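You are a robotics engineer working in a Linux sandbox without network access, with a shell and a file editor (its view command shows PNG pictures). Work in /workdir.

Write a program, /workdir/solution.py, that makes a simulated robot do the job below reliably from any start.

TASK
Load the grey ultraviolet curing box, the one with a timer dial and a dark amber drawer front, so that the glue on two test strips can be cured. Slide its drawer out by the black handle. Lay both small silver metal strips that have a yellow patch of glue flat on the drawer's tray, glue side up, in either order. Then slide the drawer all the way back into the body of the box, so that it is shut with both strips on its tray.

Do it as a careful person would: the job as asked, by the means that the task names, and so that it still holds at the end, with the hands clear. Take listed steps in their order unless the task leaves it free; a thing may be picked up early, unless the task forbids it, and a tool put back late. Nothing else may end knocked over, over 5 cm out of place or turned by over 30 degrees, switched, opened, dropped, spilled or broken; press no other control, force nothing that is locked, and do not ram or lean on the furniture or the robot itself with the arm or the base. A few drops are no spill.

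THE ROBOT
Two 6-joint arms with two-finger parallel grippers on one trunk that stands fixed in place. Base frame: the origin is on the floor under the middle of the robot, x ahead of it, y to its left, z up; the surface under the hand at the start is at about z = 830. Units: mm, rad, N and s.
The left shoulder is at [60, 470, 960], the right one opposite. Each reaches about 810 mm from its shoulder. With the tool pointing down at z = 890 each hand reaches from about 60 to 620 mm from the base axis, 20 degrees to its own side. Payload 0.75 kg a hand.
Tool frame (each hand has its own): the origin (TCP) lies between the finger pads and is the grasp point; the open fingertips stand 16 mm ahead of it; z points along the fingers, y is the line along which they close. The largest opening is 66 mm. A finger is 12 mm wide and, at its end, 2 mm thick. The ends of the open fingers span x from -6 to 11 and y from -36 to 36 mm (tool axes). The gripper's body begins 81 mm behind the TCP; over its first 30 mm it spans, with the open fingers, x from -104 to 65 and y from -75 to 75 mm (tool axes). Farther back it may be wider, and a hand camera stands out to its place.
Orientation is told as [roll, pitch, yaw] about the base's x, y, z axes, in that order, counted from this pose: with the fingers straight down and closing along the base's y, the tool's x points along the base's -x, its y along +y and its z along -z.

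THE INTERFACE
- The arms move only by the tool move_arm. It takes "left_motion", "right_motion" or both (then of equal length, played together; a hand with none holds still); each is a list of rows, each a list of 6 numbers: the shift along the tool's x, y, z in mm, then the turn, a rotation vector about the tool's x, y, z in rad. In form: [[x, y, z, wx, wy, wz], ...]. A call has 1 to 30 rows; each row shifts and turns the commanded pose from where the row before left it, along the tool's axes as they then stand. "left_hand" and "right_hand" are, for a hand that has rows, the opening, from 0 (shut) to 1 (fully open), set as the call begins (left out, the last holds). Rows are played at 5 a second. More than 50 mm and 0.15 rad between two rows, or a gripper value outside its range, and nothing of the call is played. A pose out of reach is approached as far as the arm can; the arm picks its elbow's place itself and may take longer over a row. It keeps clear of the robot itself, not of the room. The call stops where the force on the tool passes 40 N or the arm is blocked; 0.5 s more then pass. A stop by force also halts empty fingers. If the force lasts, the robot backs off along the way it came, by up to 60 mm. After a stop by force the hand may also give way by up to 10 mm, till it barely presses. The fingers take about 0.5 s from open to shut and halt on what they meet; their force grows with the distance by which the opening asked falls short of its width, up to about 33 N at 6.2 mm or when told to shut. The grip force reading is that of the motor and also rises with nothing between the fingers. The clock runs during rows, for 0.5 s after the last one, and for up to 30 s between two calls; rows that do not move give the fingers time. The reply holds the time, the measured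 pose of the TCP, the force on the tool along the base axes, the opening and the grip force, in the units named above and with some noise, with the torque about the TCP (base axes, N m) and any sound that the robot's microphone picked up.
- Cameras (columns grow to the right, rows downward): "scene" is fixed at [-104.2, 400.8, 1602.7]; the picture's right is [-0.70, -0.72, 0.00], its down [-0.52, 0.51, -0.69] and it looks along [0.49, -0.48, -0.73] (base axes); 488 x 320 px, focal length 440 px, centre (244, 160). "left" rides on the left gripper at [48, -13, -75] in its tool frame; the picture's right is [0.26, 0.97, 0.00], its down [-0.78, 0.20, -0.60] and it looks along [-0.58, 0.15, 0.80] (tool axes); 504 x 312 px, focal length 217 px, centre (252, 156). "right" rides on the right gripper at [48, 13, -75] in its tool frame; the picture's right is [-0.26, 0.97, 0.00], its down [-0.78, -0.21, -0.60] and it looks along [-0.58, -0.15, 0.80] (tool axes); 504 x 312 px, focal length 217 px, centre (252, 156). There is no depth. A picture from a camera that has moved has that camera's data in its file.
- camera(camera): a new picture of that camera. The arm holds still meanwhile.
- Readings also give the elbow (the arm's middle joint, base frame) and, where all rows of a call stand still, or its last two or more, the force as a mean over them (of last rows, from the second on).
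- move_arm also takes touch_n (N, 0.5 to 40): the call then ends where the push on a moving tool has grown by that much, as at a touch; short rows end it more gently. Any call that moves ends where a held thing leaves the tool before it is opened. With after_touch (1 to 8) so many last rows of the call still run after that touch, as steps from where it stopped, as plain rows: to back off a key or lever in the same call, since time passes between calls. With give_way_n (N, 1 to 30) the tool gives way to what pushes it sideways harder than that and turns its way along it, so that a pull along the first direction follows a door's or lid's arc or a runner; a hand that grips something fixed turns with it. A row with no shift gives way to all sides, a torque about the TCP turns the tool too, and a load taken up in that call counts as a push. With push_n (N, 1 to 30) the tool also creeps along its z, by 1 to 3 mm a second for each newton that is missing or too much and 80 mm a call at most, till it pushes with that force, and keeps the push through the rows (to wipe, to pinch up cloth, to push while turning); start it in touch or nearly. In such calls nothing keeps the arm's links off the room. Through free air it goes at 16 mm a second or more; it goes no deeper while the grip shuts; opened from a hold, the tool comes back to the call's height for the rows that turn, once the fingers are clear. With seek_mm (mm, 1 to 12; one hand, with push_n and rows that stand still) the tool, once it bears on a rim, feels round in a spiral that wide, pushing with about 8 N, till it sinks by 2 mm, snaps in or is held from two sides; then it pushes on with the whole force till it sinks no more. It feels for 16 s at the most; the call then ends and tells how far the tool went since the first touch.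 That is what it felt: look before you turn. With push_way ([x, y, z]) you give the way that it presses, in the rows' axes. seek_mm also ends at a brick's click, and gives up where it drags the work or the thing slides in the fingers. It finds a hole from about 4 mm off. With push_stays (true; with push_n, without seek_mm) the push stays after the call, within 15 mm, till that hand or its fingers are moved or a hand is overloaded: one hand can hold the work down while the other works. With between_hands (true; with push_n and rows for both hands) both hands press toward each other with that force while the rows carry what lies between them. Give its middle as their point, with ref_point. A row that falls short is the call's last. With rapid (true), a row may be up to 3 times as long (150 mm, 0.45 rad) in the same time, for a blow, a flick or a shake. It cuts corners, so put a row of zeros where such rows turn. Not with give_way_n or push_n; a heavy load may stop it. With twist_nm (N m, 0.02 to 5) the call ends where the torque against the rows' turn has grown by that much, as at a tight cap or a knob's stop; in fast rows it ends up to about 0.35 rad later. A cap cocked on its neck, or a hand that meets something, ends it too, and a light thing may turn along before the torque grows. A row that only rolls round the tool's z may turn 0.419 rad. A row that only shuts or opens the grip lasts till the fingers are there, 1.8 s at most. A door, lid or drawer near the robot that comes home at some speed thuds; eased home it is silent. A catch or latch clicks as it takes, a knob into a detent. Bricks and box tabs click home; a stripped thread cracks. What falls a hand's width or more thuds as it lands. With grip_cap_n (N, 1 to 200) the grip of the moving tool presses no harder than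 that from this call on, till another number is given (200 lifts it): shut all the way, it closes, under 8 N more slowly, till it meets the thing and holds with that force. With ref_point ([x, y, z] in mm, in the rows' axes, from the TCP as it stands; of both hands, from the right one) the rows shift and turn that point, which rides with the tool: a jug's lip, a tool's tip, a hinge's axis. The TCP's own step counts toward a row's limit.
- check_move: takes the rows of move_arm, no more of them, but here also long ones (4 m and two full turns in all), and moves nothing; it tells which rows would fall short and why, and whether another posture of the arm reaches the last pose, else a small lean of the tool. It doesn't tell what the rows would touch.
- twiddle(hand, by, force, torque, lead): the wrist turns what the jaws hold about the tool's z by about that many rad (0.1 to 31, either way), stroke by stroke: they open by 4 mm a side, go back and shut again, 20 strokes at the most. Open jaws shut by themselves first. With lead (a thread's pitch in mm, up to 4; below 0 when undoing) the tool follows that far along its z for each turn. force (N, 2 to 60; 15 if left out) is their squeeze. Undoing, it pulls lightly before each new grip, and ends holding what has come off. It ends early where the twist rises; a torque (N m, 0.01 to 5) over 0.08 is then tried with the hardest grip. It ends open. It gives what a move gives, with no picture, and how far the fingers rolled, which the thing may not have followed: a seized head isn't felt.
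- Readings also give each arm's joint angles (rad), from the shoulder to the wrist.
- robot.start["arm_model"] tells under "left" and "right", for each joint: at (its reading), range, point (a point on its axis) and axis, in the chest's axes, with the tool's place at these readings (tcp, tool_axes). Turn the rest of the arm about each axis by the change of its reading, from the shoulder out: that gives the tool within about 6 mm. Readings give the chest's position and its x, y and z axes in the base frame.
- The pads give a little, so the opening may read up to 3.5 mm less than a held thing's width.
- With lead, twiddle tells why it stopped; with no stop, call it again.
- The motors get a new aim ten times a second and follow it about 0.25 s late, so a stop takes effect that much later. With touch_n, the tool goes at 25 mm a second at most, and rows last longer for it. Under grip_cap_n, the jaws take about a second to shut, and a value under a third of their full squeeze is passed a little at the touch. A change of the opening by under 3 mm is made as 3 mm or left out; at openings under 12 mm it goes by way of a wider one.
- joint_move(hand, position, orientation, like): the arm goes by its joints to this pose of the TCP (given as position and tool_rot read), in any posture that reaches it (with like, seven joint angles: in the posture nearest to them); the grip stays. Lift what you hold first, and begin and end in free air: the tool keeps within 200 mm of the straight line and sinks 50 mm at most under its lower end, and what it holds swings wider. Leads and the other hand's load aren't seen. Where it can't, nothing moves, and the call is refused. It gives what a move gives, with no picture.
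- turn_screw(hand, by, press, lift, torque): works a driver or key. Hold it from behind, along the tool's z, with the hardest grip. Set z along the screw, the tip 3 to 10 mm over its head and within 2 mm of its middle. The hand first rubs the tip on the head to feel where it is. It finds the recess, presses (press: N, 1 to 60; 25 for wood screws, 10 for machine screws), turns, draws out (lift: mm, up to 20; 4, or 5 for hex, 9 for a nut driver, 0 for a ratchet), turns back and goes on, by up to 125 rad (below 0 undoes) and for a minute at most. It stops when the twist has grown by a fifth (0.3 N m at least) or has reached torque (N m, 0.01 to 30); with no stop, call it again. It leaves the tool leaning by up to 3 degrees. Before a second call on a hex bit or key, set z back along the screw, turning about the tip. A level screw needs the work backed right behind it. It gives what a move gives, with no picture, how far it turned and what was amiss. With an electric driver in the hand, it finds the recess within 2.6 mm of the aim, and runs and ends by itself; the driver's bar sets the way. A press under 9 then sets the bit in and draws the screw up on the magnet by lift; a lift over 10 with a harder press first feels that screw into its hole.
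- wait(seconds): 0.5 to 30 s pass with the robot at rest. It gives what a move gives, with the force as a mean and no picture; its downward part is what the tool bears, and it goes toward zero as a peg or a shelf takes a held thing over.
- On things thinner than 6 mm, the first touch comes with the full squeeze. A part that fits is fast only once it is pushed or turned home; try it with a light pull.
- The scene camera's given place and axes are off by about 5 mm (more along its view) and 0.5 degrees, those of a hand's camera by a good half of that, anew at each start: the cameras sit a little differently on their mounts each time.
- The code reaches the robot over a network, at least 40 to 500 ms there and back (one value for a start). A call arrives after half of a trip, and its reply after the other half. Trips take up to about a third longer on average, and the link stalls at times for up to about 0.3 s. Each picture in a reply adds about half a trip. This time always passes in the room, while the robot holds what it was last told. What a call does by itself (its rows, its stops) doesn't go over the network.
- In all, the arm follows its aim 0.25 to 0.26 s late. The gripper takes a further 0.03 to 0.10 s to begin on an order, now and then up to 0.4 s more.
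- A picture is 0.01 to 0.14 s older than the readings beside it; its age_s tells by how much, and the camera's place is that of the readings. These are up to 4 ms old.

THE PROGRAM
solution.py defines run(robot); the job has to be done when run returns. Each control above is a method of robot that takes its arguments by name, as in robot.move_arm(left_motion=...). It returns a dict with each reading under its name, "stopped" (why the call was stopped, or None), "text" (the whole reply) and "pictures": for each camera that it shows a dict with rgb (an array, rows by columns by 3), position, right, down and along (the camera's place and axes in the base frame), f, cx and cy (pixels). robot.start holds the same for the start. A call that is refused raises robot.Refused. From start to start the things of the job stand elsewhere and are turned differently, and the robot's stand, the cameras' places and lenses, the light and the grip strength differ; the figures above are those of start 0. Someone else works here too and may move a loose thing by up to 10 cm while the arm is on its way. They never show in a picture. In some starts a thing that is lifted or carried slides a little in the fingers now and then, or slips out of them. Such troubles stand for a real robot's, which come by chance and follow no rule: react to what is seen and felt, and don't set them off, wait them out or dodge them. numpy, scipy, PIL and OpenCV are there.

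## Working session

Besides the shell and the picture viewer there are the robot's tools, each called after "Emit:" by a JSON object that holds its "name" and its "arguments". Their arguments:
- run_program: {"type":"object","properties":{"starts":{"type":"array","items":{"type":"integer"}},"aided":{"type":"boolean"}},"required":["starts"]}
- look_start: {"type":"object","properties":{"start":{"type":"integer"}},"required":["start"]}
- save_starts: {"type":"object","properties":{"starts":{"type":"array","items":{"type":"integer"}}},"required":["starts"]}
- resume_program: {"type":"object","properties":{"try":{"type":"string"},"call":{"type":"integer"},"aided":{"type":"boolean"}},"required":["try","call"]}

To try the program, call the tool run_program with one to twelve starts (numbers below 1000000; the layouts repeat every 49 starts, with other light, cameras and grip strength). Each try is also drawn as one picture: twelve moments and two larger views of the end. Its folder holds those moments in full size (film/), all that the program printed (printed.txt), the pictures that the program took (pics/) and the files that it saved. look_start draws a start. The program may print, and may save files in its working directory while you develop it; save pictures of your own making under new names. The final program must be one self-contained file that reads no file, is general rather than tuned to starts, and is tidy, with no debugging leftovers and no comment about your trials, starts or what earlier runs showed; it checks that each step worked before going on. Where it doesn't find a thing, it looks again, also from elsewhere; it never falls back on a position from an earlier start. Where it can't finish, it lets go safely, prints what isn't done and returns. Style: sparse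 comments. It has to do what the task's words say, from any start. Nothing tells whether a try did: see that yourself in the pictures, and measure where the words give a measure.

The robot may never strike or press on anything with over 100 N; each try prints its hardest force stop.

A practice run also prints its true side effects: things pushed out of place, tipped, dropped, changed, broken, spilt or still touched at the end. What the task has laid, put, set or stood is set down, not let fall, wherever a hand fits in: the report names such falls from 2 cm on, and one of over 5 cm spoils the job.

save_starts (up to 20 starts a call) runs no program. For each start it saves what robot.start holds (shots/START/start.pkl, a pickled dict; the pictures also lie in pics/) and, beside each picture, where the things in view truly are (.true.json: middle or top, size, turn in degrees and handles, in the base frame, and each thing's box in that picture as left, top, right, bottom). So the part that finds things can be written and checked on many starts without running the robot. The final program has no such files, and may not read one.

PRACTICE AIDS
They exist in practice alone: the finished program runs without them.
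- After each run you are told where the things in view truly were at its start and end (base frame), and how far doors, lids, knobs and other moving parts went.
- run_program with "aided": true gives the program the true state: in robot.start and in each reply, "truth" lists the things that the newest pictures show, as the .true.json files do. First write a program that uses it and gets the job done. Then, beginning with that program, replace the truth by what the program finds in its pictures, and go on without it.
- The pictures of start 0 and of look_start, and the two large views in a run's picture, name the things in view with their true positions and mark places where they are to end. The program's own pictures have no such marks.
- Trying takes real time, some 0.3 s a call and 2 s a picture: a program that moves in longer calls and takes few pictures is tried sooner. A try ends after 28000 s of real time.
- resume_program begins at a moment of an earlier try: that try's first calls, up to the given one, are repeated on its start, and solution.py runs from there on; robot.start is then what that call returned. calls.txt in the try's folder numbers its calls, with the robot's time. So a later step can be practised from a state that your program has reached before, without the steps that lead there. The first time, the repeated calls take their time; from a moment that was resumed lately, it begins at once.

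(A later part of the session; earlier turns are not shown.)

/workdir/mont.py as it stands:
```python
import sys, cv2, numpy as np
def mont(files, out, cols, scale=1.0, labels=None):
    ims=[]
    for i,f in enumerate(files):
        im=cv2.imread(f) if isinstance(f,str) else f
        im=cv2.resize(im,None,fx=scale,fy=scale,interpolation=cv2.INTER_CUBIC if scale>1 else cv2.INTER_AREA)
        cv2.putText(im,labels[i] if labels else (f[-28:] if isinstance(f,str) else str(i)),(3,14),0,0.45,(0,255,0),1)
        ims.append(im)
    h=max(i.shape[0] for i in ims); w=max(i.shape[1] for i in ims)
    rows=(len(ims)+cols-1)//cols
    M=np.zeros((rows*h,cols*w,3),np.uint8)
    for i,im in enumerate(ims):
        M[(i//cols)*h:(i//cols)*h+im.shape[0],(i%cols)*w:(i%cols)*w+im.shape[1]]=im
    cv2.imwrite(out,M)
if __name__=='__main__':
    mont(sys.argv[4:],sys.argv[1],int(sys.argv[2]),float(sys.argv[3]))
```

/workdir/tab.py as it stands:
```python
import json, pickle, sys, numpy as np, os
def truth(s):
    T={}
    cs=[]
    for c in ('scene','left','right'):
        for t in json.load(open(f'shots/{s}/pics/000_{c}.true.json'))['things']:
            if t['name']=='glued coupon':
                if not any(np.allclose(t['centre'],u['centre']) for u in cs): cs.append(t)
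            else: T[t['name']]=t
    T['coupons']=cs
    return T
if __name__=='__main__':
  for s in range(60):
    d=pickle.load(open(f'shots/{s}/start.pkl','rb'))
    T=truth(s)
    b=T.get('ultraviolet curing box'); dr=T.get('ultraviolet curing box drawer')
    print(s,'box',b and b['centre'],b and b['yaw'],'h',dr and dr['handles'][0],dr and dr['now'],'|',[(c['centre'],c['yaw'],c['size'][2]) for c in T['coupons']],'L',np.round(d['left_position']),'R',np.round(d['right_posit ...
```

```bash
cd /workdir; cat > tmp/a2.py <<'E'
import sys; sys.path.insert(0,'.')
from tab import *
from scipy.spatial.transform import Rotation as Ro
from scipy.optimize import least_squares
import itertools
np.set_printoptions(precision=1,suppress=True,linewidth=150)
for s in range(0,30):
  d=pickle.load(open(f'shots/{s}/start.pkl','rb'))
  for c in ('scene','left','right'):
    p=d['pictures'][c]; R=np.array([p['right'],p['down'],p['along']]).T; t=p['position']; H,W=p['rgb'].shape[:2]
    obs=[]
    for th in json.load(open(f'shots/{s}/pics/000_{c}.true.json'))['things']:
        if 'box' not in th: continue
        b=np.array(th['box'],float)
        if b[0]<=0 or b[1]<=0 or b[2]>=W or b[3]>=H: continue
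        if th['name']=='glued coupon':
            sz=np.array(th['size']); P=Ro.from_euler('z',th['yaw'],degrees=True).apply(np.array(list(itertools.product([-.5,.5],repeat=3)))*sz)+th['centre']
            obs.append((P,b,4))
        elif 'button' in th['name'] or 'dial' in th['name']:
            obs.append((np.array([th['centre']]),b,2))
    if sum(o[2] for o in obs)<10: continue
    def res(x):
        R2=Ro.from_rotvec(x[:3]).as_matrix()@R; o=[]
        for P,b,n in obs:
            q=(P-t-x[3:])@R2; u=q[:,:2]/q[:,2:]*p['f']+[p['cx'],p['cy']]
            if n==4: o+=list(np.r_[u.min(0),u.max(0)]-b)
            else: o+=list(u[0]-(b[:2]+b[2:])/2)
        return np.r_[o,x[3:]/20]
    r=least_squares(res,np.zeros(6),x_scale=[.01]*3+[3]*3)
    print(s,c,len(obs),'rot',np.degrees(r.x[:3]),'t',r.x[3:],'rms %.1f -> %.1f'%(np.sqrt(np.mean(res(np.zeros(6))**2)),np.sqrt(np.mean(r.fun**2))),p['f'],(H,W))
E
python3 tmp/a2.py
```

```text
0 scene 5 rot [-0.  -0.6 -0.2] t [-5.4  9.6 -9.4] rms 2.7 -> 0.8 439.6 (320, 488)
0 left 4 rot [-3.9 -0.7 -4.2] t [  9.9  22.6 -11.4] rms 5.8 -> 1.1 217.2 (312, 504)
0 right 3 rot [-6.1 -7.2 -3.4] t [-31.3  25.7  -6.7] rms 15.6 -> 12.6 217.2 (312, 504)
1 scene 4 rot [-1.   0.2 -0.3] t [  1.4  -2.8 -14.9] rms 5.5 -> 1.0 439.6 (320, 488)
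2 scene 3 rot [-0.2 -0.3 -0.3] t [11.7 17.6 -2.5] rms 2.1 -> 0.6 409.5 (320, 488)
2 right 3 rot [ 1.1  0.9 -3. ] t [ 4.9 -4.  12.6] rms 5.0 -> 1.1 217.2 (312, 504)
3 scene 4 rot [ 0.7  1.4 -0.7] t [ 21.  -10.6  -5.1] rms 1.4 -> 0.8 356.3 (320, 488)
3 right 3 rot [1.4 3.7 1. ] t [ -1.2 -14.2   7.2] rms 8.2 -> 1.2 217.2 (312, 504)
4 scene 3 rot [ 0.7 -0.   0.5] t [ -1.4 -26.2   1.1] rms 4.3 -> 1.4 404.6 (320, 488)
4 right 4 rot [ 0.1 -0.5 -4.7] t [-2.4 -5.1 -4.3] rms 11.6 -> 0.7 217.2 (312, 504)
5 scene 3 rot [0.3 1.2 0.4] t [17.2 -4.1 -3. ] rms 1.1 -> 0.7 391.2 (320, 488)
5 left 4 rot [-3.4 -0.7  1.4] t [ 0.1  2.  -4.2] rms 6.9 -> 1.3 217.2 (312, 504)
5 right 3 rot [0.5 2.2 0.6] t [ 10.9 -10.2  10.1] rms 1.9 -> 1.0 217.2 (312, 504)
6 scene 4 rot [ 0.6  0.2 -0. ] t [ 6.4 -1.8  2.2] rms 2.3 -> 0.3 361.5 (320, 488)
6 left 5 rot [-2.3 -5.3 -8.1] t [  5.4  30.4 -25.5] rms 20.8 -> 14.9 217.2 (312, 504)
6 right 4 rot [ 1.2 -2.1  1.2] t [-16.3   4.6 -10.1] rms 6.6 -> 0.9 217.2 (312, 504)
7 scene 4 rot [-0.6  0.6  0.3] t [ 2.4  8.7 -5.1] rms 2.2 -> 0.5 439.6 (320, 488)
7 right 3 rot [ 2.5 -1.3 -1.8] t [-5.2 -9.1 -6.7] rms 2.4 -> 0.7 217.2 (312, 504)
8 scene 4 rot [-0.2 -0.1 -0.3] t [-0.6 -1.6  0.9] rms 1.6 -> 0.7 384.8 (320, 488)
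9 scene 5 rot [ 0.3  2.2 -0.7] t [26.6 -5.5 -7.7] rms 1.2 -> 0.7 324.2 (320, 488)
9 right 3 rot [ 0.6 -1.5  3.1] t [ -7.9 -12.5  -1.9] rms 3.2 -> 0.4 217.2 (312, 504)
10 scene 3 rot [-0.8  0.4  0.8] t [-4.5  1.  -1.9] rms 2.0 -> 0.5 439.6 (320, 488)
10 right 4 rot [-0.3  2.9  2.2] t [9.5 0.5 6.6] rms 4.8 -> 1.2 217.2 (312, 504)
11 scene 6 rot [ 0.1  0.2 -0.2] t [-3.  -2.1  2.9] rms 2.5 -> 0.7 439.6 (320, 488)
11 right 4 rot [ 3.2 -3.9  1.7] t [-23.9   0.1 -16.1] rms 10.8 -> 1.0 217.2 (312, 504)
12 scene 6 rot [-0.1 -0.3  0.2] t [3.9 5.9 4.2] rms 3.7 -> 0.8 439.6 (320, 488)
12 left 5 rot [ -3.8 -21.   -3.4] t [-74.2  22.6 -95.7] rms 12.1 -> 3.8 217.2 (312, 504)
12 right 3 rot [ 0.7  0.2 -0.4] t [ -5.6 -13.1   3.7] rms 5.1 -> 0.9 217.2 (312, 504)
13 scene 3 rot [ 0.8  0.6 -0.1] t [  8.4 -11.4 -10.8] rms 1.7 -> 0.8 420.0 (320, 488)
14 scene 3 rot [-0.3  1.5 -1.2] t [17.   8.1  9.4] rms 3.8 -> 0.6 439.6 (320, 488)
14 right 3 rot [-1.4  4.1 -6.2] t [18.5 10.   8.1] rms 10.3 -> 1.5 217.2 (312, 504)
15 scene 3 rot [-0.4 -0.5 -0.3] t [  0.4   3.9 -10.1] rms 1.1 -> 0.7 439.6 (320, 488)
15 right 3 rot [4.5 6.2 0.7] t [ 10.6 -14.4  17. ] rms 10.3 -> 0.7 217.2 (312, 504)
16 scene 4 rot [-1.2  1.1  0.1] t [16.8  4.   8.4] rms 2.4 -> 0.5 371.5 (320, 488)
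16 right 3 rot [ 2.4 -0.1  0.2] t [ -4.5 -11.9   5.9] rms 1.5 -> 0.9 217.2 (312, 504)
17 scene 3 rot [0.3 0.8 0.2] t [ 13.4 -14.4   0.8] rms 1.8 -> 0.7 439.6 (320, 488)
17 right 4 rot [-0.1 -2.5 -1.6] t [-0.8 10.8 -3.4] rms 5.6 -> 0.9 217.2 (312, 504)
18 scene 4 rot [-0.4  0.7 -0.9] t [ 13.4   7.1 -14.2] rms 2.0 -> 0.5 381.3 (320, 488)
19 scene 3 rot [-0.6  1.6 -0.3] t [20.6  0.9  6.9] rms 1.3 -> 0.6 394.5 (320, 488)
19 right 3 rot [ 2.  -0.1  2.2] t [-12.3 -23.8  -0.9] rms 4.3 -> 0.9 217.2 (312, 504)
20 scene 3 rot [0.8 1.2 0.4] t [21.8 -9.9 -7.4] rms 1.3 -> 0.6 439.6 (320, 488)
20 left 4 rot [-1.1  6.  -0.6] t [44.2 22.6 13.1] rms 9.7 -> 2.1 217.2 (312, 504)
21 scene 4 rot [0.2 0.  0.1] t [5.6 3.4 6.1] rms 2.2 -> 0.6 433.0 (320, 488)
21 right 3 rot [ 0.8  1.1 -0.6] t [20.8 -3.   2.8] rms 7.6 -> 2.7 217.2 (312, 504)
22 scene 3 rot [-0.1  0.2  0.2] t [ 3.9  9.7 -2.6] rms 1.5 -> 0.5 428.5 (320, 488)
22 right 4 rot [-1.8  4.9 -2.5] t [21.2 19.4 38.4] rms 3.6 -> 1.4 217.2 (312, 504)
23 scene 3 rot [-0.4  0.5 -0.4] t [ 3.9 -0.5  3.4] rms 2.9 -> 0.5 359.1 (320, 488)
23 right 4 rot [-3.6 14.9 -0.8] t [79.9 31.7 55.9] rms 8.1 -> 5.4 217.2 (312, 504)
24 scene 3 rot [ 1.4 -0.  -0.1] t [  7.  -15.4  -5.9] rms 3.3 -> 0.9 416.0 (320, 488)
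24 left 4 rot [-1.3  9.3  0. ] t [ 2.2 10.2 48.1] rms 13.6 -> 6.2 217.2 (312, 504)
24 right 3 rot [-0.   1.3  2.2] t [-2.5  4.3  4. ] rms 7.0 -> 0.5 217.2 (312, 504)
25 scene 3 rot [-0.1  0.4  0.2] t [-4.4  4.4  1.2] rms 1.7 -> 0.6 439.6 (320, 488)
25 right 3 rot [ 0.3 -6.1  0.6] t [-12.1   1.6  -9.2] rms 9.5 -> 0.9 217.2 (312, 504)
26 scene 4 rot [ 0.3 -0.6 -0.2] t [ 2.3 -4.9  1.6] rms 4.4 -> 0.9 439.6 (320, 488)
26 right 3 rot [0.  0.3 1.4] t [ 4.8 -8.7 12.4] rms 3.9 -> 0.6 217.2 (312, 504)
27 scene 4 rot [ 0.5  1.4 -0.5] t [17.7  0.8 -1.1] rms 2.9 -> 0.7 354.3 (320, 488)
27 right 3 rot [ 0.5 -6.  -1.1] t [-14.6  10.4 -12.8] rms 11.1 -> 0.8 217.2 (312, 504)
28 scene 3 rot [ 0.7  0.5 -0.7] t [ 2.2 -4.9 -1.8] rms 1.0 -> 0.4 354.7 (320, 488)
28 right 4 rot [ 0.3 -2.8  3.3] t [-10.7 -15.9  -9.2] rms 4.1 -> 0.8 217.2 (312, 504)
29 scene 5 rot [ 0.  -1.9 -0.6] t [12.3 36.9 29. ] rms 5.7 -> 2.4 439.6 (320, 488)
29 left 4 rot [ 1.  -0.1 -2.3] t [-0.7  5.4 -4. ] rms 4.5 -> 0.6 217.2 (312, 504)
29 right 4 rot [-0.3 -2.9  4. ] t [-16.6  -1.6  -4.8] rms 10.5 -> 1.0 217.2 (312, 504)
```

```bash
cd /workdir; mkdir -p exp; cat > exp/lib0.py <<'E'
import pickle
import numpy as np
from scipy.spatial.transform import Rotation as Ro
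np.set_printoptions(precision=1, suppress=True, linewidth=170)
R0 = np.diag([-1.0, 1.0, -1.0])
def rot(az=0, tilt=0, spin=0):
    return Ro.from_euler('ZY', [az, -tilt], degrees=True).as_matrix() @ R0 @ Ro.from_euler('z', spin, degrees=True).as_matrix()
class B:
    def __init__(s, robot):
        s.r = robot; s.last = robot.start; s.log = []; s.shots = []
    def pose(s, h):
        return np.array(s.last[h + '_position']), Ro.from_euler('xyz', s.last[h + '_tool_rot']).as_matrix() @ R0
    def call(s, name, **k):
        o = getattr(s.r, name)(**k)
        if 'left_position' in o: s.last = o
        s.log.append((name, k, {a: b for a, b in o.items() if a != 'pictures'}))
        return o
    def go(s, h, p, R=None, step=30, **k):
        p0, Ra = s.pose(h)
        R = Ra if R is None else R
        p = np.array(p, float)
        w = Ro.from_matrix(Ra.T @ R).as_rotvec()
        n = int(max(1, np.ceil(np.linalg.norm(p - p0) / step), np.ceil(np.linalg.norm(w) / 0.13)))
        rows = []
        for i in range(n):
            Ri = Ra @ Ro.from_rotvec(w * i / n).as_matrix()
            rows.append([float(v) for v in np.r_[Ri.T @ (p - p0) / n, w / n]])
        for i in range(0, n, 30):
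            o = s.call('move_arm', **{h + '_motion': rows[i:i + 30]}, **k)
        p1, R1 = s.pose(h)
        print(h, 'go', p, 'err', p1 - p, np.degrees(Ro.from_matrix(R1 @ R.T).as_rotvec()), 'F', np.array(o[h + '_contact_force']), 'w', o[h + '_width'], o['stopped'], 'q', np.degrees(o[h + '_joint angles']), list(o.get('pictures', {})))
        return o
    def shot(s, c, tag=''):
        o = s.call('camera', camera=c)
        s.shots.append(dict(cam=c, tag=tag, pic=o['pictures'][c], read={a: b for a, b in s.last.items() if a != 'pictures'}))
        return o
    def save(s):
        pickle.dump(dict(log=s.log, shots=s.shots, start={a: b for a, b in s.r.start.items()}), open('data.pkl', 'wb'))
E
cat > exp/e1.py <<'E'
def run(robot):
    b = B(robot)
    try: main(b, robot)
    finally: b.save()
def main(b, robot):
    T = {t['name']: t for t in robot.start['truth']}
    h = np.array(T['ultraviolet curing box drawer']['handles'][0])
    o = b.call('move_arm', left_motion=[[0]*6]); print(o['text']); print(o.keys())
    for i in range(3):
        o = b.call('move_arm', left_motion=[[0]*6]); print(o['left_position'])
    for d in [2,2,2,2,2,2,-2,-2,-2,-2,-2,-2]:
        o = b.call('move_arm', left_motion=[[0,0,d,0,0,0]]); print(d, o['left_position'], o['left_contact_force'])
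    for d in [2,2,2,2,-2,-2,-2,-2]:
        o = b.call('move_arm', left_motion=[[0,d,0,0,0,0]]); print(d, o['left_position'], o['left_contact_force'])
    o = b.shot('left'); print(o['text'], o.keys())
    b.go('right', [300, -250, 1080], rot())
    for p, R in [((-200, 0, 1000), rot(0, 20)), ((-200, 0, 1000), rot(0, 45)), ((-200, 50, 1050), rot(-20, 50)), ((-150, 150, 1000), rot(-40, 50)),((-200, 0, 930), rot(0, 60)),
                 ((-150, 0, 950), rot(0, 55, 45)), ((-150, 0, 950), rot(0, 55, 90)), ((-150, 0, 950), rot(0, 55, 0)), ((-150, 0, 950), rot(0, 55, -45)), ((-150, 0, 950), rot(0, 55, -90)), ((-70, 0, 935), rot(0, 55, -90))]:
        p = np.array(p) + [h[0], h[1], 0]
        b.go('left', p, R); b.go('left', p, R)
        b.shot('left')
    b.shot('scene'); b.shot('right')
    R = rot(0, 55, -90)
    b.go('left', h - 30 * R[:, 2], R, left_hand=0.7); b.go('left', h - 30 * R[:, 2], R)
    b.shot('left')
    b.go('left', h, R, touch_n=15)
    b.shot('left')
    o = b.call('move_arm', left_motion=[[0]*6]*3, left_hand=0); print(o['text'])
    b.shot('left'); b.shot('scene')
    for i in range(7):
        p, Rr = b.pose('left')
        v = Rr.T @ [-10, 0, 0]
        o = b.call('move_arm', left_motion=[[*map(float, v), 0, 0, 0]] * 3); print(o['left_position'], o['left_contact_force'], o['left_width'], o['stopped'])
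    print(o['text'])
    b.shot('left'); b.shot('scene')
    for p, R in [((-60, -250, 1050), rot(60, 20)), ((-60, -200, 1000), rot(90, 20)), ((-60, -220, 950), rot(90, 40)), ((-60, -250, 890), rot(90, 45)),((-60, -250, 1100), rot(90, 20)), ((-80, -100, 1100), rot(90, 10))]:
        p = np.array(p) + [h[0], h[1], 0]
        b.go('right', p, R); b.go('right', p, R)
        b.shot('right')
    b.shot('scene')
E
cat exp/lib0.py exp/e1.py > solution.py
```

```text
(no output)
```

Emit:
{"name": "run_program", "arguments": {"starts": [0], "aided": true}}

```text
start 0: the program ran to its end; ended at 90 s after 97 calls; force stops 0; side effects: none; picture: runs/005_start0/film.png
truly, at the start (base frame, mm): ultraviolet curing box drawer middle [587.0, 150.0, 867.0], slid to 0.0 (shut 0.0, open 200.0); glued coupon middle [303.0, -1.0, 834.0], turned -169.0 degrees; glued coupon middle [413.0, 126.0, 835.0], turned 101.0 degrees; ultraviolet curing box timer dial middle [490.0, 50.0, 1002.0], turned to 0.0 degrees (shut 0.0, open 160.0); ultraviolet curing box power button middle [497.0, 265.0, 978.0], slid to -0.0 (shut 0.0, open 3.0); ultraviolet curing box start button middle [497.0, 200.0, 978.0], slid to -0.0 (shut 0.0, open 3.0); ultraviolet curing box middle [650.0, 150.0, 945.0], turned -90.0 degrees; sheet mould middle [477.0, 510.0, 841.0], turned -90.0 degrees; mould top plate middle [546.0, 510.0, 853.0], turned -90.0 degrees; sixth compounding bench drawer middle [432.0, 95.0, 659.0], slid to 0.0 (shut 0.0, open 360.0)
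truly, at the end (base frame, mm): ultraviolet curing box drawer middle [587.0, 150.0, 867.0], slid to 0.0 (shut 0.0, open 200.0); glued coupon middle [303.0, -1.0, 834.0], turned -169.0 degrees; glued coupon middle [413.0, 126.0, 835.0], turned 101.0 degrees; ultraviolet curing box timer dial middle [490.0, 50.0, 1002.0], turned to 0.0 degrees (shut 0.0, open 160.0); ultraviolet curing box start button middle [497.0, 200.0, 978.0], slid to -0.0 (shut 0.0, open 3.0); ultraviolet curing box power button middle [497.0, 265.0, 978.0], slid to -0.0 (shut 0.0, open 3.0); moisture analyser power button middle [465.0, -300.0, 903.0], slid to -0.0 (shut 0.0, open 3.0); ultraviolet curing box middle [650.0, 150.0, 945.0], turned -90.0 degrees; sixth compounding bench drawer middle [432.0, 95.0, 659.0], slid to 0.0 (shut 0.0, open 360.0); moisture analyser lid middle [598.0, -350.0, 964.0], turned to -0.0 degrees (shut 0.0, open 85.0); moisture analyser middle [600.0, -350.0, 905.0], turned -90.0 degrees
truly, parts that move: ultraviolet curing box drawer slides from 0 (shut) to 200 (open) mm: 0 at the start, 0 to 0 on the way, 0 at the end; ultraviolet curing box timer dial turns from 0 (shut) to 160 (open) degrees: 0 at the start, 0 to 0 on the way, 0 at the end; ultraviolet curing box power button slides from 0 (shut) to 3 (open) mm: -0 at the start, -0 to -0 on the way, -0 at the end; ultraviolet curing box start button slides from 0 (shut) to 3 (open) mm: -0 at the start, -0 to -0 on the way, -0 at the end; sixth compounding bench drawer slides from 0 (shut) to 360 (open) mm: 0 at the start, 0 to 0 on the way, 0 at the end; moisture analyser lid turns from 0 (shut) to 85 (open) degrees: -0 at the start, -0 to -0 on the way, -0 at the end; moisture analyser power button slides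 from 0 (shut) to 3 (open) mm: -0 at the start, -0 to -0 on the way, -0 at the end; moisture analyser start button slides from 0 (shut) to 3 (open) mm: -0 at the start, -0 to -0 on the way, -0 at the end
ce: 22.1
left_joint angles: [1.456, 0.099, 0.0, 2.093, -1.012, 1.148, 3.063]
left_elbow: [70.0, 381.0, 1252.9]
left hand out of reach, approached as far as the arm can: row 2 (row 2: joint 6 at its end (1 is at the shoulder); short by 11.0 mm and 0.0 rad)
right_position: [300.4, -251.2, 1080.5]
right_tool_rot: [0.003, 0.003, -0.005]
right_contact_force: [2.4, 2.4, -0.2]
right_wrist_torque: [-0.04, -0.03, -0.01]
right_width: 65.9
right_grasp_force: 0.0
right_joint angles: [0.735, -0.112, 0.0, 1.632, 0.007, 1.623, 0.738]
right_elbow: [79.2, -452.9, 1265.1]
left joints allow a turn about the tool's z of: [6.109, 0.0]
chest position: [0.1, 0.1, 960.0]
chest axes: [[1.0, 0.0, 0.0], [0.0, 1.0, 0.0], [0.0, 0.0, 1.0]]
right go [ 400. -100. 1050.] err [-3.4 -3.7  4.5] [ 0.1 -0.2 -0.2] F [-12.5 -10.8  -5.7] w 65.9 None q [ 45.5  14.    0.   74.9   5.   71.5 -15.1] []
right go [ 400. -100. 1050.] err [1.  1.4 0.4] [ 0.2 -0.3  0.3] F [-12.4 -13.1  -5.8] w 65.9 None q [ 45.5  15.4   0.   73.8   5.1  71.2 -15.7] []
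right go [ 400.  -50. 1000.] err [ 1.6  0.8 -0.1] [-0.2  0.1 -0.1] F [-14.6 -14.   -5.7] w 65.9 None q [ 45.9  27.6   0.   64.3  14.2  74.1 -46.2] []
right go [ 400.  -50. 1000.] err [ 1.2  1.3 -0.1] [-0.1  0.2  0.1] F [ 0.3 -1.1  2.9] w 65.9 None q [ 46.   27.6   0.   64.3  14.4  74.1 -46.3] []
right go [400. -70. 950.] err [ -2.2   2.2 -16.1] [-1.4  0.9  0.7] F [14.5 11.8 -3.4] w 65.9 None q [ 39.1  22.1   0.   92.7  42.   47.9 -75.4] []
right go [400. -70. 950.] err [ 0.  -0.7 -0.3] [ 0.4 -0.  -0.1] F [13.9 11.8 -2.9] w 65.9 None q [ 38.5  20.1   0.   93.4  43.3  47.6 -76.1] []
right go [ 400. -100.  890.] err [ 0.8  2.9 22.8] [ 1.6 -1.8  0.1] F [1.8 0.7 5. ] w 65.9 None q [ 34.1  20.3   0.  104.5  61.3  42.2 -99.6] []
right go [ 400. -100.  890.] err [-1.1 -0.5 -1.5] [ 0.2  0.5 -0.2] F [-7.4 -3.9  2.8] w 65.9 None q [  33.9   23.     0.   104.8   61.8   42.1 -100.2] []
right go [ 400. -100. 1100.] err [ 1.5 -3.1 -4. ] [-0.   0.3 -0.5] F [-13.3 -13.2  -9. ] w 65.9 None q [ 41.1  20.5   0.   57.3  15.   88.9 -46.9] []
right go [ 400. -100. 1100.] err [1.2 0.3 0.1] [-0.3 -0.1 -0. ] F [-15.8 -13.2 -10.1] w 65.9 None q [ 41.6  21.3   0.   55.2  14.5  90.1 -46.7] []
right go [ 380.   50. 1100.] err [ 10.  -84.1  -3.7] [5.2 0.4 0.4] F [-10.2 -12.9  -7.2] w 65.9 None q [ 49.2  42.    0.   18.8  10.7 107.6 -37. ] []
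right go [ 380.   50. 1100.] err [  9.4 -82.5  -1.9] [5.5 0.1 0.4] F [ -9.4 -11.2  -5.4] w 65.9 None q [ 49.3  42.9   0.   16.8  10.7 108.3 -36.7] []
```

```bash
cd /workdir; ls runs/005_start0 runs/005_start0/pics | head -40; cut -c1-190 runs/005_start0/printed.txt | grep -v '^right_\|^chest' | head -120
```

```text
runs/005_start0:
calls.txt
data.pkl
film
film.png
pics
printed.txt
solution.py

runs/005_start0/pics:
000_left.json
000_left.png
000_right.json
000_right.png
000_scene.json
000_scene.png
029_left.json
029_left.png
034_left.json
034_left.png
037_left.json
037_left.png
041_left.json
041_left.png
044_left.json
044_left.png
048_left.json
048_left.png
051_left.json
051_left.png
055_left.json
055_left.png
059_left.json
059_left.png
062_left.json
062_left.png
066_left.json
066_left.png
069_left.json
069_left.png
clock: 0.8
left_position: [308.5, 283.1, 1134.6]
left_tool_rot: [0.005, 0.006, 0.0]
left_contact_force: [0.3, 0.0, 0.6]
left_mean force: [0.23, -0.89, 0.34]
left_wrist_torque: [0.15, 0.02, 0.05]
left_width: 65.9
left_grasp_force: 0.0
left_joint angles: [0.644, -0.129, 0.0, 1.466, 0.0, 1.812, 0.644]
left_elbow: [76.1, 458.1, 1264.9]
left joints allow a turn about the tool's z of: [3.665, -2.269]
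dict_keys(['stopped', 'text', 'clock', 'left_position', 'left_tool_rot', 'left_contact_force', 'left_mean force', 'left_wrist_torque', 'left_width', 'left_grasp_force', 'left_joint angles', 
[308.5, 283.1, 1134.6]
[308.5, 283.1, 1134.6]
[308.5, 283.1, 1134.6]
2 [308.8, 283.2, 1133.7] [5.1, -5.2, 7.7]
2 [309.0, 282.8, 1131.4] [5.0, -4.7, 7.3]
2 [309.3, 282.6, 1129.1] [5.1, -4.5, 8.5]
2 [309.3, 282.9, 1126.1] [6.7, -6.5, 7.4]
2 [309.4, 282.6, 1123.9] [6.4, -6.7, 7.2]
2 [309.8, 282.5, 1121.4] [7.7, -6.2, 8.6]
-2 [309.8, 282.6, 1121.1] [1.0, -1.8, -2.5]
-2 [309.7, 282.7, 1122.9] [-4.6, 2.2, -9.1]
-2 [309.4, 282.8, 1125.2] [-4.5, 2.4, -9.4]
-2 [309.1, 283.1, 1127.9] [-4.5, 4.0, -9.2]
-2 [308.3, 283.4, 1129.7] [-5.1, 3.4, -9.1]
-2 [308.5, 283.0, 1132.6] [-5.0, 6.1, -9.7]
2 [308.6, 284.1, 1132.9] [-3.0, 0.1, -4.7]
2 [309.6, 285.5, 1132.8] [2.2, -2.4, -1.4]
2 [311.0, 287.4, 1132.6] [5.7, -5.3, 1.7]
2 [311.5, 288.3, 1132.6] [8.4, -7.7, 6.2]
-2 [311.2, 288.6, 1131.8] [9.6, -7.4, 7.8]
-2 [310.3, 287.5, 1131.6] [4.9, -2.1, 1.3]
-2 [309.3, 285.9, 1132.7] [-3.5, 4.2, -8.5]
-2 [308.8, 284.6, 1133.7] [-5.4, 6.0, -8.7]
taken dict_keys(['stopped', 'text', 'taken', 'truth', 'pictures'])
right go [ 300. -250. 1080.] err [ 2.2  1.8 -2. ] [-0.1  0.4 -0.1] F [10.4  9.9  6. ] w 65.9 None q [42.4 -5.6  0.  93.   0.2 93.  42.5] []
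left go [ 260.  150. 1000.] err [ 2.2 -0.7  4.8] [-0.3 -0.1  0.3] F [1.  0.  6.3] w 65.9 None q [ 67.4  -0.9   0.  104.1 -19.7  69.7  73.4] []
left go [ 260.  150. 1000.] err [ 0.4  0.1 -0.1] [-0.  -0.3 -0.1] F [ 1.2 -0.6  6.5] w 65.9 None q [ 67.7  -0.9   0.  105.1 -20.   69.   73.7] []
left go [ 260.  150. 1000.] err [-1.7 -1.6 -4.6] [ 0.3  0.6 -0. ] F [ 2.3 -6.2  2.4] w 65.9 None q [ 79.7  -1.1   0.  115.3 -48.9  66.2 100.5] []
left go [ 260.  150. 1000.] err [-1.4 -0.8 -3.3] [0.6 0.  0.1] F [ 0.9 -5.9 -0.9] w 65.9 None q [ 79.9  -1.1   0.  115.3 -49.4  66.7 100.8] []
left go [ 260.  200. 1050.] err [-0.2  0.8  0.8] [ 0.3 -0.4  0.3] F [  0.9 -10.6   2.7] w 65.9 None q [ 75.8 -23.3   0.  128.9 -52.   54.4  80. ] []
left go [ 260.  200. 1050.] err [ 0.   1.1 -0.5] [ 0.1 -0.1 -0.3] F [  1.  -11.4   1.7] w 65.9 None q [ 75.3 -23.6   0.  129.3 -51.5  53.5  79.2] []
left go [ 310.  300. 1000.] err [ 0.9 -2.1  0.7] [-0.9  0.4 -0.3] F [ 9.2 -6.8  0. ] w 65.9 None q [ 27.7 -35.6   0.  147.2  29.   21.4 -34.7] []
left go [ 310.  300. 1000.] err [ 1.1  1.1 -0.9] [-0.1  0.4  0.2] F [11.1 -4.4  1.1] w 65.9 None q [ 27.9 -35.8   0.  147.3  26.1  21.3 -32.1] []
left go [260. 150. 930.] err [0.1 4.2 2.3] [ 0.2 -0.8 -0.5] F [0.1 9.6 1.8] w 65.9 None q [ 85.3   9.4   0.  126.7 -72.   66.  130.6] []
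left go [260. 150. 930.] err [-0.9 -1.3  0.8] [ 0.1 -0.2  0.3] F [-2.6 11.3  3.5] w 65.9 None q [ 85.4  10.5   0.  125.  -70.6  66.5 130.2] []
left go [310. 150. 950.] err [ -0.7   1.  -12.5] [1.5 0.6 0.2] F [-0.6 -0.6 -8.1] w 65.9 None q [ 75.    8.9   0.  121.3 -67.9  58.6  72.6] []
left go [310. 150. 950.] err [-0.9  0.1  0.5] [ 0.1  0.3 -0. ] F [-0.9 -3.9 -7.9] w 65.9 None q [ 74.9   6.9   0.  121.2 -67.6  58.5  71.7] []
left go [310. 150. 950.] err [ 1.3 -1.7  3.7] [-0.9 -0.3 -0. ] F [-0.6  1.4 -4.2] w 65.9 None q [ 74.8   6.7   0.  121.  -68.4  58.4  27.5] []
left go [310. 150. 950.] err [ 0.3 -1.2  2.6] [-0.2  0.1 -0.2] F [ 0.  -2.9 -3.1] w 65.9 None q [ 74.8   6.7   0.  120.9 -67.8  58.4  26.6] []
left go [310. 150. 950.] err [ 0.  -0.3  2.9] [-0.2 -0.2  0.1] F [ 1.4 -4.5 -0.1] w 65.9 None q [ 74.9   6.7   0.  121.1 -68.   58.6 117. ] []
left go [310. 150. 950.] err [ 0.1 -0.3  3. ] [-0.6 -0.2  0.3] F [-0.9  0.1  2.3] w 65.9 None q [ 74.9   6.7   0.  121.1 -68.1  58.6 117.5] []
left go [310. 150. 950.] err [ 0.3 -0.3  1.4] [-0.2 -0.4 -0.5] F [-0.4 -0.7  5.7] w 65.9 None q [ 74.9   6.8   0.  121.5 -68.7  58.2 162.4] []
left go [310. 150. 950.] err [-0.4  1.5 -1. ] [-0.   0.2  0.2] F [-1.   4.8  2.7] w 65.9 None q [ 74.9   7.    0.  121.5 -68.   58.4 162.4] []
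left go [310. 150. 950.] err [-0.8  2.2 -2.2] [ 26.2   1.  -18. ] F [-2.7 10.   0.3] w 65.9 None q [ 74.7   7.    0.  121.3 -67.   58.4 174.7] []
left go [310. 150. 950.] err [-0.5  1.9 -1.8] [ 25.6   0.8 -17.6] F [-3.4  9.1  0.6] w 65.9 None q [ 74.7   7.    0.  121.2 -67.1  58.4 175.5] []
left go [390. 150. 935.] err [-77.    2.3  13.9] [ 24.9   1.2 -17. ] F [-4.7  9.4  0.1] w 65.9 None q [ 74.    7.    0.  120.8 -66.9  58.  175.5] []
left go [390. 150. 935.] err [-73.8   1.9  15.5] [ 24.3   1.5 -16.4] F [-4.   9.9  0.1] w 65.9 None q [ 73.4   7.    0.  120.2 -66.3  57.9 175.3] []
left go [435.4 150.  907.2] err [-114.2    1.4   44.4] [ 23.4   1.7 -16. ] F [-5.2 10.1  1.9] w 46.1 None q [ 72.6   7.2   0.  119.6 -66.2  57.4 175.4] []
left go [435.4 150.  907.2] err [-111.6    0.8   44.4] [ 23.1   1.8 -15.4] F [-6.2 10.3  1. ] w 46.1 None q [ 72.2   7.5   0.  119.2 -66.1  57.3 175.6] []
left go [460. 150. 890.] err [-132.2    1.    60.7] [ 22.7   2.1 -15.5] F [-5.4  8.9  3. ] w 46.1 None q [ 71.4   7.6   0.  119.  -66.   56.5 175.3] []
clock: 63.1
left_position: [328.2, 150.5, 950.3]
left_tool_rot: [-0.862, -0.38, 1.283]
left_contact_force: [-4.8, 9.9, 2.1]
left_mean force: [-5.1, 10.17, 1.5]
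left_wrist_torque: [0.22, -0.23, 0.23]
left_width: 0.0
left_grasp_force: 22.0
left_joint angles: [1.244, 0.134, 0.0, 2.072, -1.147, 0.986, 3.058]
left_elbow: [92.2, 376.0, 1248.9]
left joints allow a turn about the tool's z of: [6.109, 0.0]
[311.3, 146.4, 949.4] [2.9, -6.0, -0.5] 0.0 None
[300.5, 146.1, 947.4] [4.8, -11.4, -4.0] 0.0 None
[289.5, 146.6, 948.0] [5.1, -13.0, -5.8] 0.0 None
[280.7, 147.2, 948.6] [3.4, -10.5, -5.6] 0.0 None
[271.5, 146.5, 949.5] [3.3, -11.5, -5.9] 0.0 None
[262.8, 146.3, 951.8] [3.7, -11.5, -4.6] 0.0 None
[253.3, 147.2, 951.5] [2.4, -7.8, -6.4] 0.0 None
clock: 71.5
left_position: [253.3, 147.2, 951.5]
left_tool_rot: [-0.806, -0.421, 1.25]
left_contact_force: [2.4, -7.8, -6.4]
left_wrist_torque: [-0.22, 0.13, -0.38]
left_width: 0.0
left_grasp_force: 22.1
left_joint angles: [1.456, 0.099, 0.0, 2.093, -1.012, 1.148, 3.063]
left_elbow: [70.0, 381.0, 1252.9]
left hand out of reach, approached as far as the arm can: row 2 (row 2: joint 6 at its end (1 is at the shoulder); short by 11.0 mm and 0.0 rad)
left joints allow a turn about the tool's z of: [6.109, 0.0]
right go [ 400. -100. 1050.] err [-3.4 -3.7  4.5] [ 0.1 -0.2 -0.2] F [-12.5 -10.8  -5.7] w 65.9 None q [ 45.5  14.    0.   74.9   5.   71.5 -15.1] []
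right go [ 400. -100. 1050.] err [1.  1.4 0.4] [ 0.2 -0.3  0.3] F [-12.4 -13.1  -5.8] w 65.9 None q [ 45.5  15.4   0.   73.8   5.1  71.2 -15.7] []
right go [ 400.  -50. 1000.] err [ 1.6  0.8 -0.1] [-0.2  0.1 -0.1] F [-14.6 -14.   -5.7] w 65.9 None q [ 45.9  27.6   0.   64.3  14.2  74.1 -46.2] []
right go [ 400.  -50. 1000.] err [ 1.2  1.3 -0.1] [-0.1  0.2  0.1] F [ 0.3 -1.1  2.9] w 65.9 None q [ 46.   27.6   0.   64.3  14.4  74.1 -46.3] []
right go [400. -70. 950.] err [ -2.2   2.2 -16.1] [-1.4  0.9  0.7] F [14.5 11.8 -3.4] w 65.9 None q [ 39.1  22.1   0.   92.7  42.   47.9 -75.4] []
right go [400. -70. 950.] err [ 0.  -0.7 -0.3] [ 0.4 -0.  -0.1] F [13.9 11.8 -2.9] w 65.9 None q [ 38.5  20.1   0.   93.4  43.3  47.6 -76.1] []
right go [ 400. -100.  890.] err [ 0.8  2.9 22.8] [ 1.6 -1.8  0.1] F [1.8 0.7 5. ] w 65.9 None q [ 34.1  20.3   0.  104.5  61.3  42.2 -99.6] []
right go [ 400. -100.  890.] err [-1.1 -0.5 -1.5] [ 0.2  0.5 -0.2] F [-7.4 -3.9  2.8] w 65.9 None q [  33.9   23.     0.   104.8   61.8   42.1 -100.2] []
right go [ 400. -100. 1100.] err [ 1.5 -3.1 -4. ] [-0.   0.3 -0.5] F [-13.3 -13.2  -9. ] w 65.9 None q [ 41.1  20.5   0.   57.3  15.   88.9 -46.9] []
right go [ 400. -100. 1100.] err [1.2 0.3 0.1] [-0.3 -0.1 -0. ] F [-15.8 -13.2 -10.1] w 65.9 None q [ 41.6  21.3   0.   55.2  14.5  90.1 -46.7] []
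right go [ 380.   50. 1100.] err [ 10.  -84.1  -3.7] [5.2 0.4 0.4] F [-10.2 -12.9  -7.2] w 65.9 None q [ 49.2  42.    0.   18.8  10.7 107.6 -37. ] []
right go [ 380.   50. 1100.] err [  9.4 -82.5  -1.9] [5.5 0.1 0.4] F [ -9.4 -11.2  -5.4] w 65.9 None q [ 49.3  42.9   0.   16.8  10.7 108.3 -36.7] []
```

```bash
cd /workdir; cat > shots.py <<'E'
import pickle,sys,cv2
from mont import mont
def show(run,idx=None,cols=4,scale=1,out='tmp/m.png'):
    S=pickle.load(open(f'{run}/data.pkl','rb'))['shots']
    idx=idx or range(len(S))
    mont([S[i]['pic']['rgb'][...,::-1].copy() for i in idx],out,cols,scale,[f"{i} {S[i]['cam']} {S[i]['tag']}" for i in idx])
if __name__=='__main__':
    show(sys.argv[1],list(eval(sys.argv[2])) if len(sys.argv)>2 else None,int(sys.argv[3]) if len(sys.argv)>3 else 4,float(sys.argv[4]) if len(sys.argv)>4 else 1)
E
python3 shots.py runs/005_start0 "range(0,24)"
```

```text
(no output)
```

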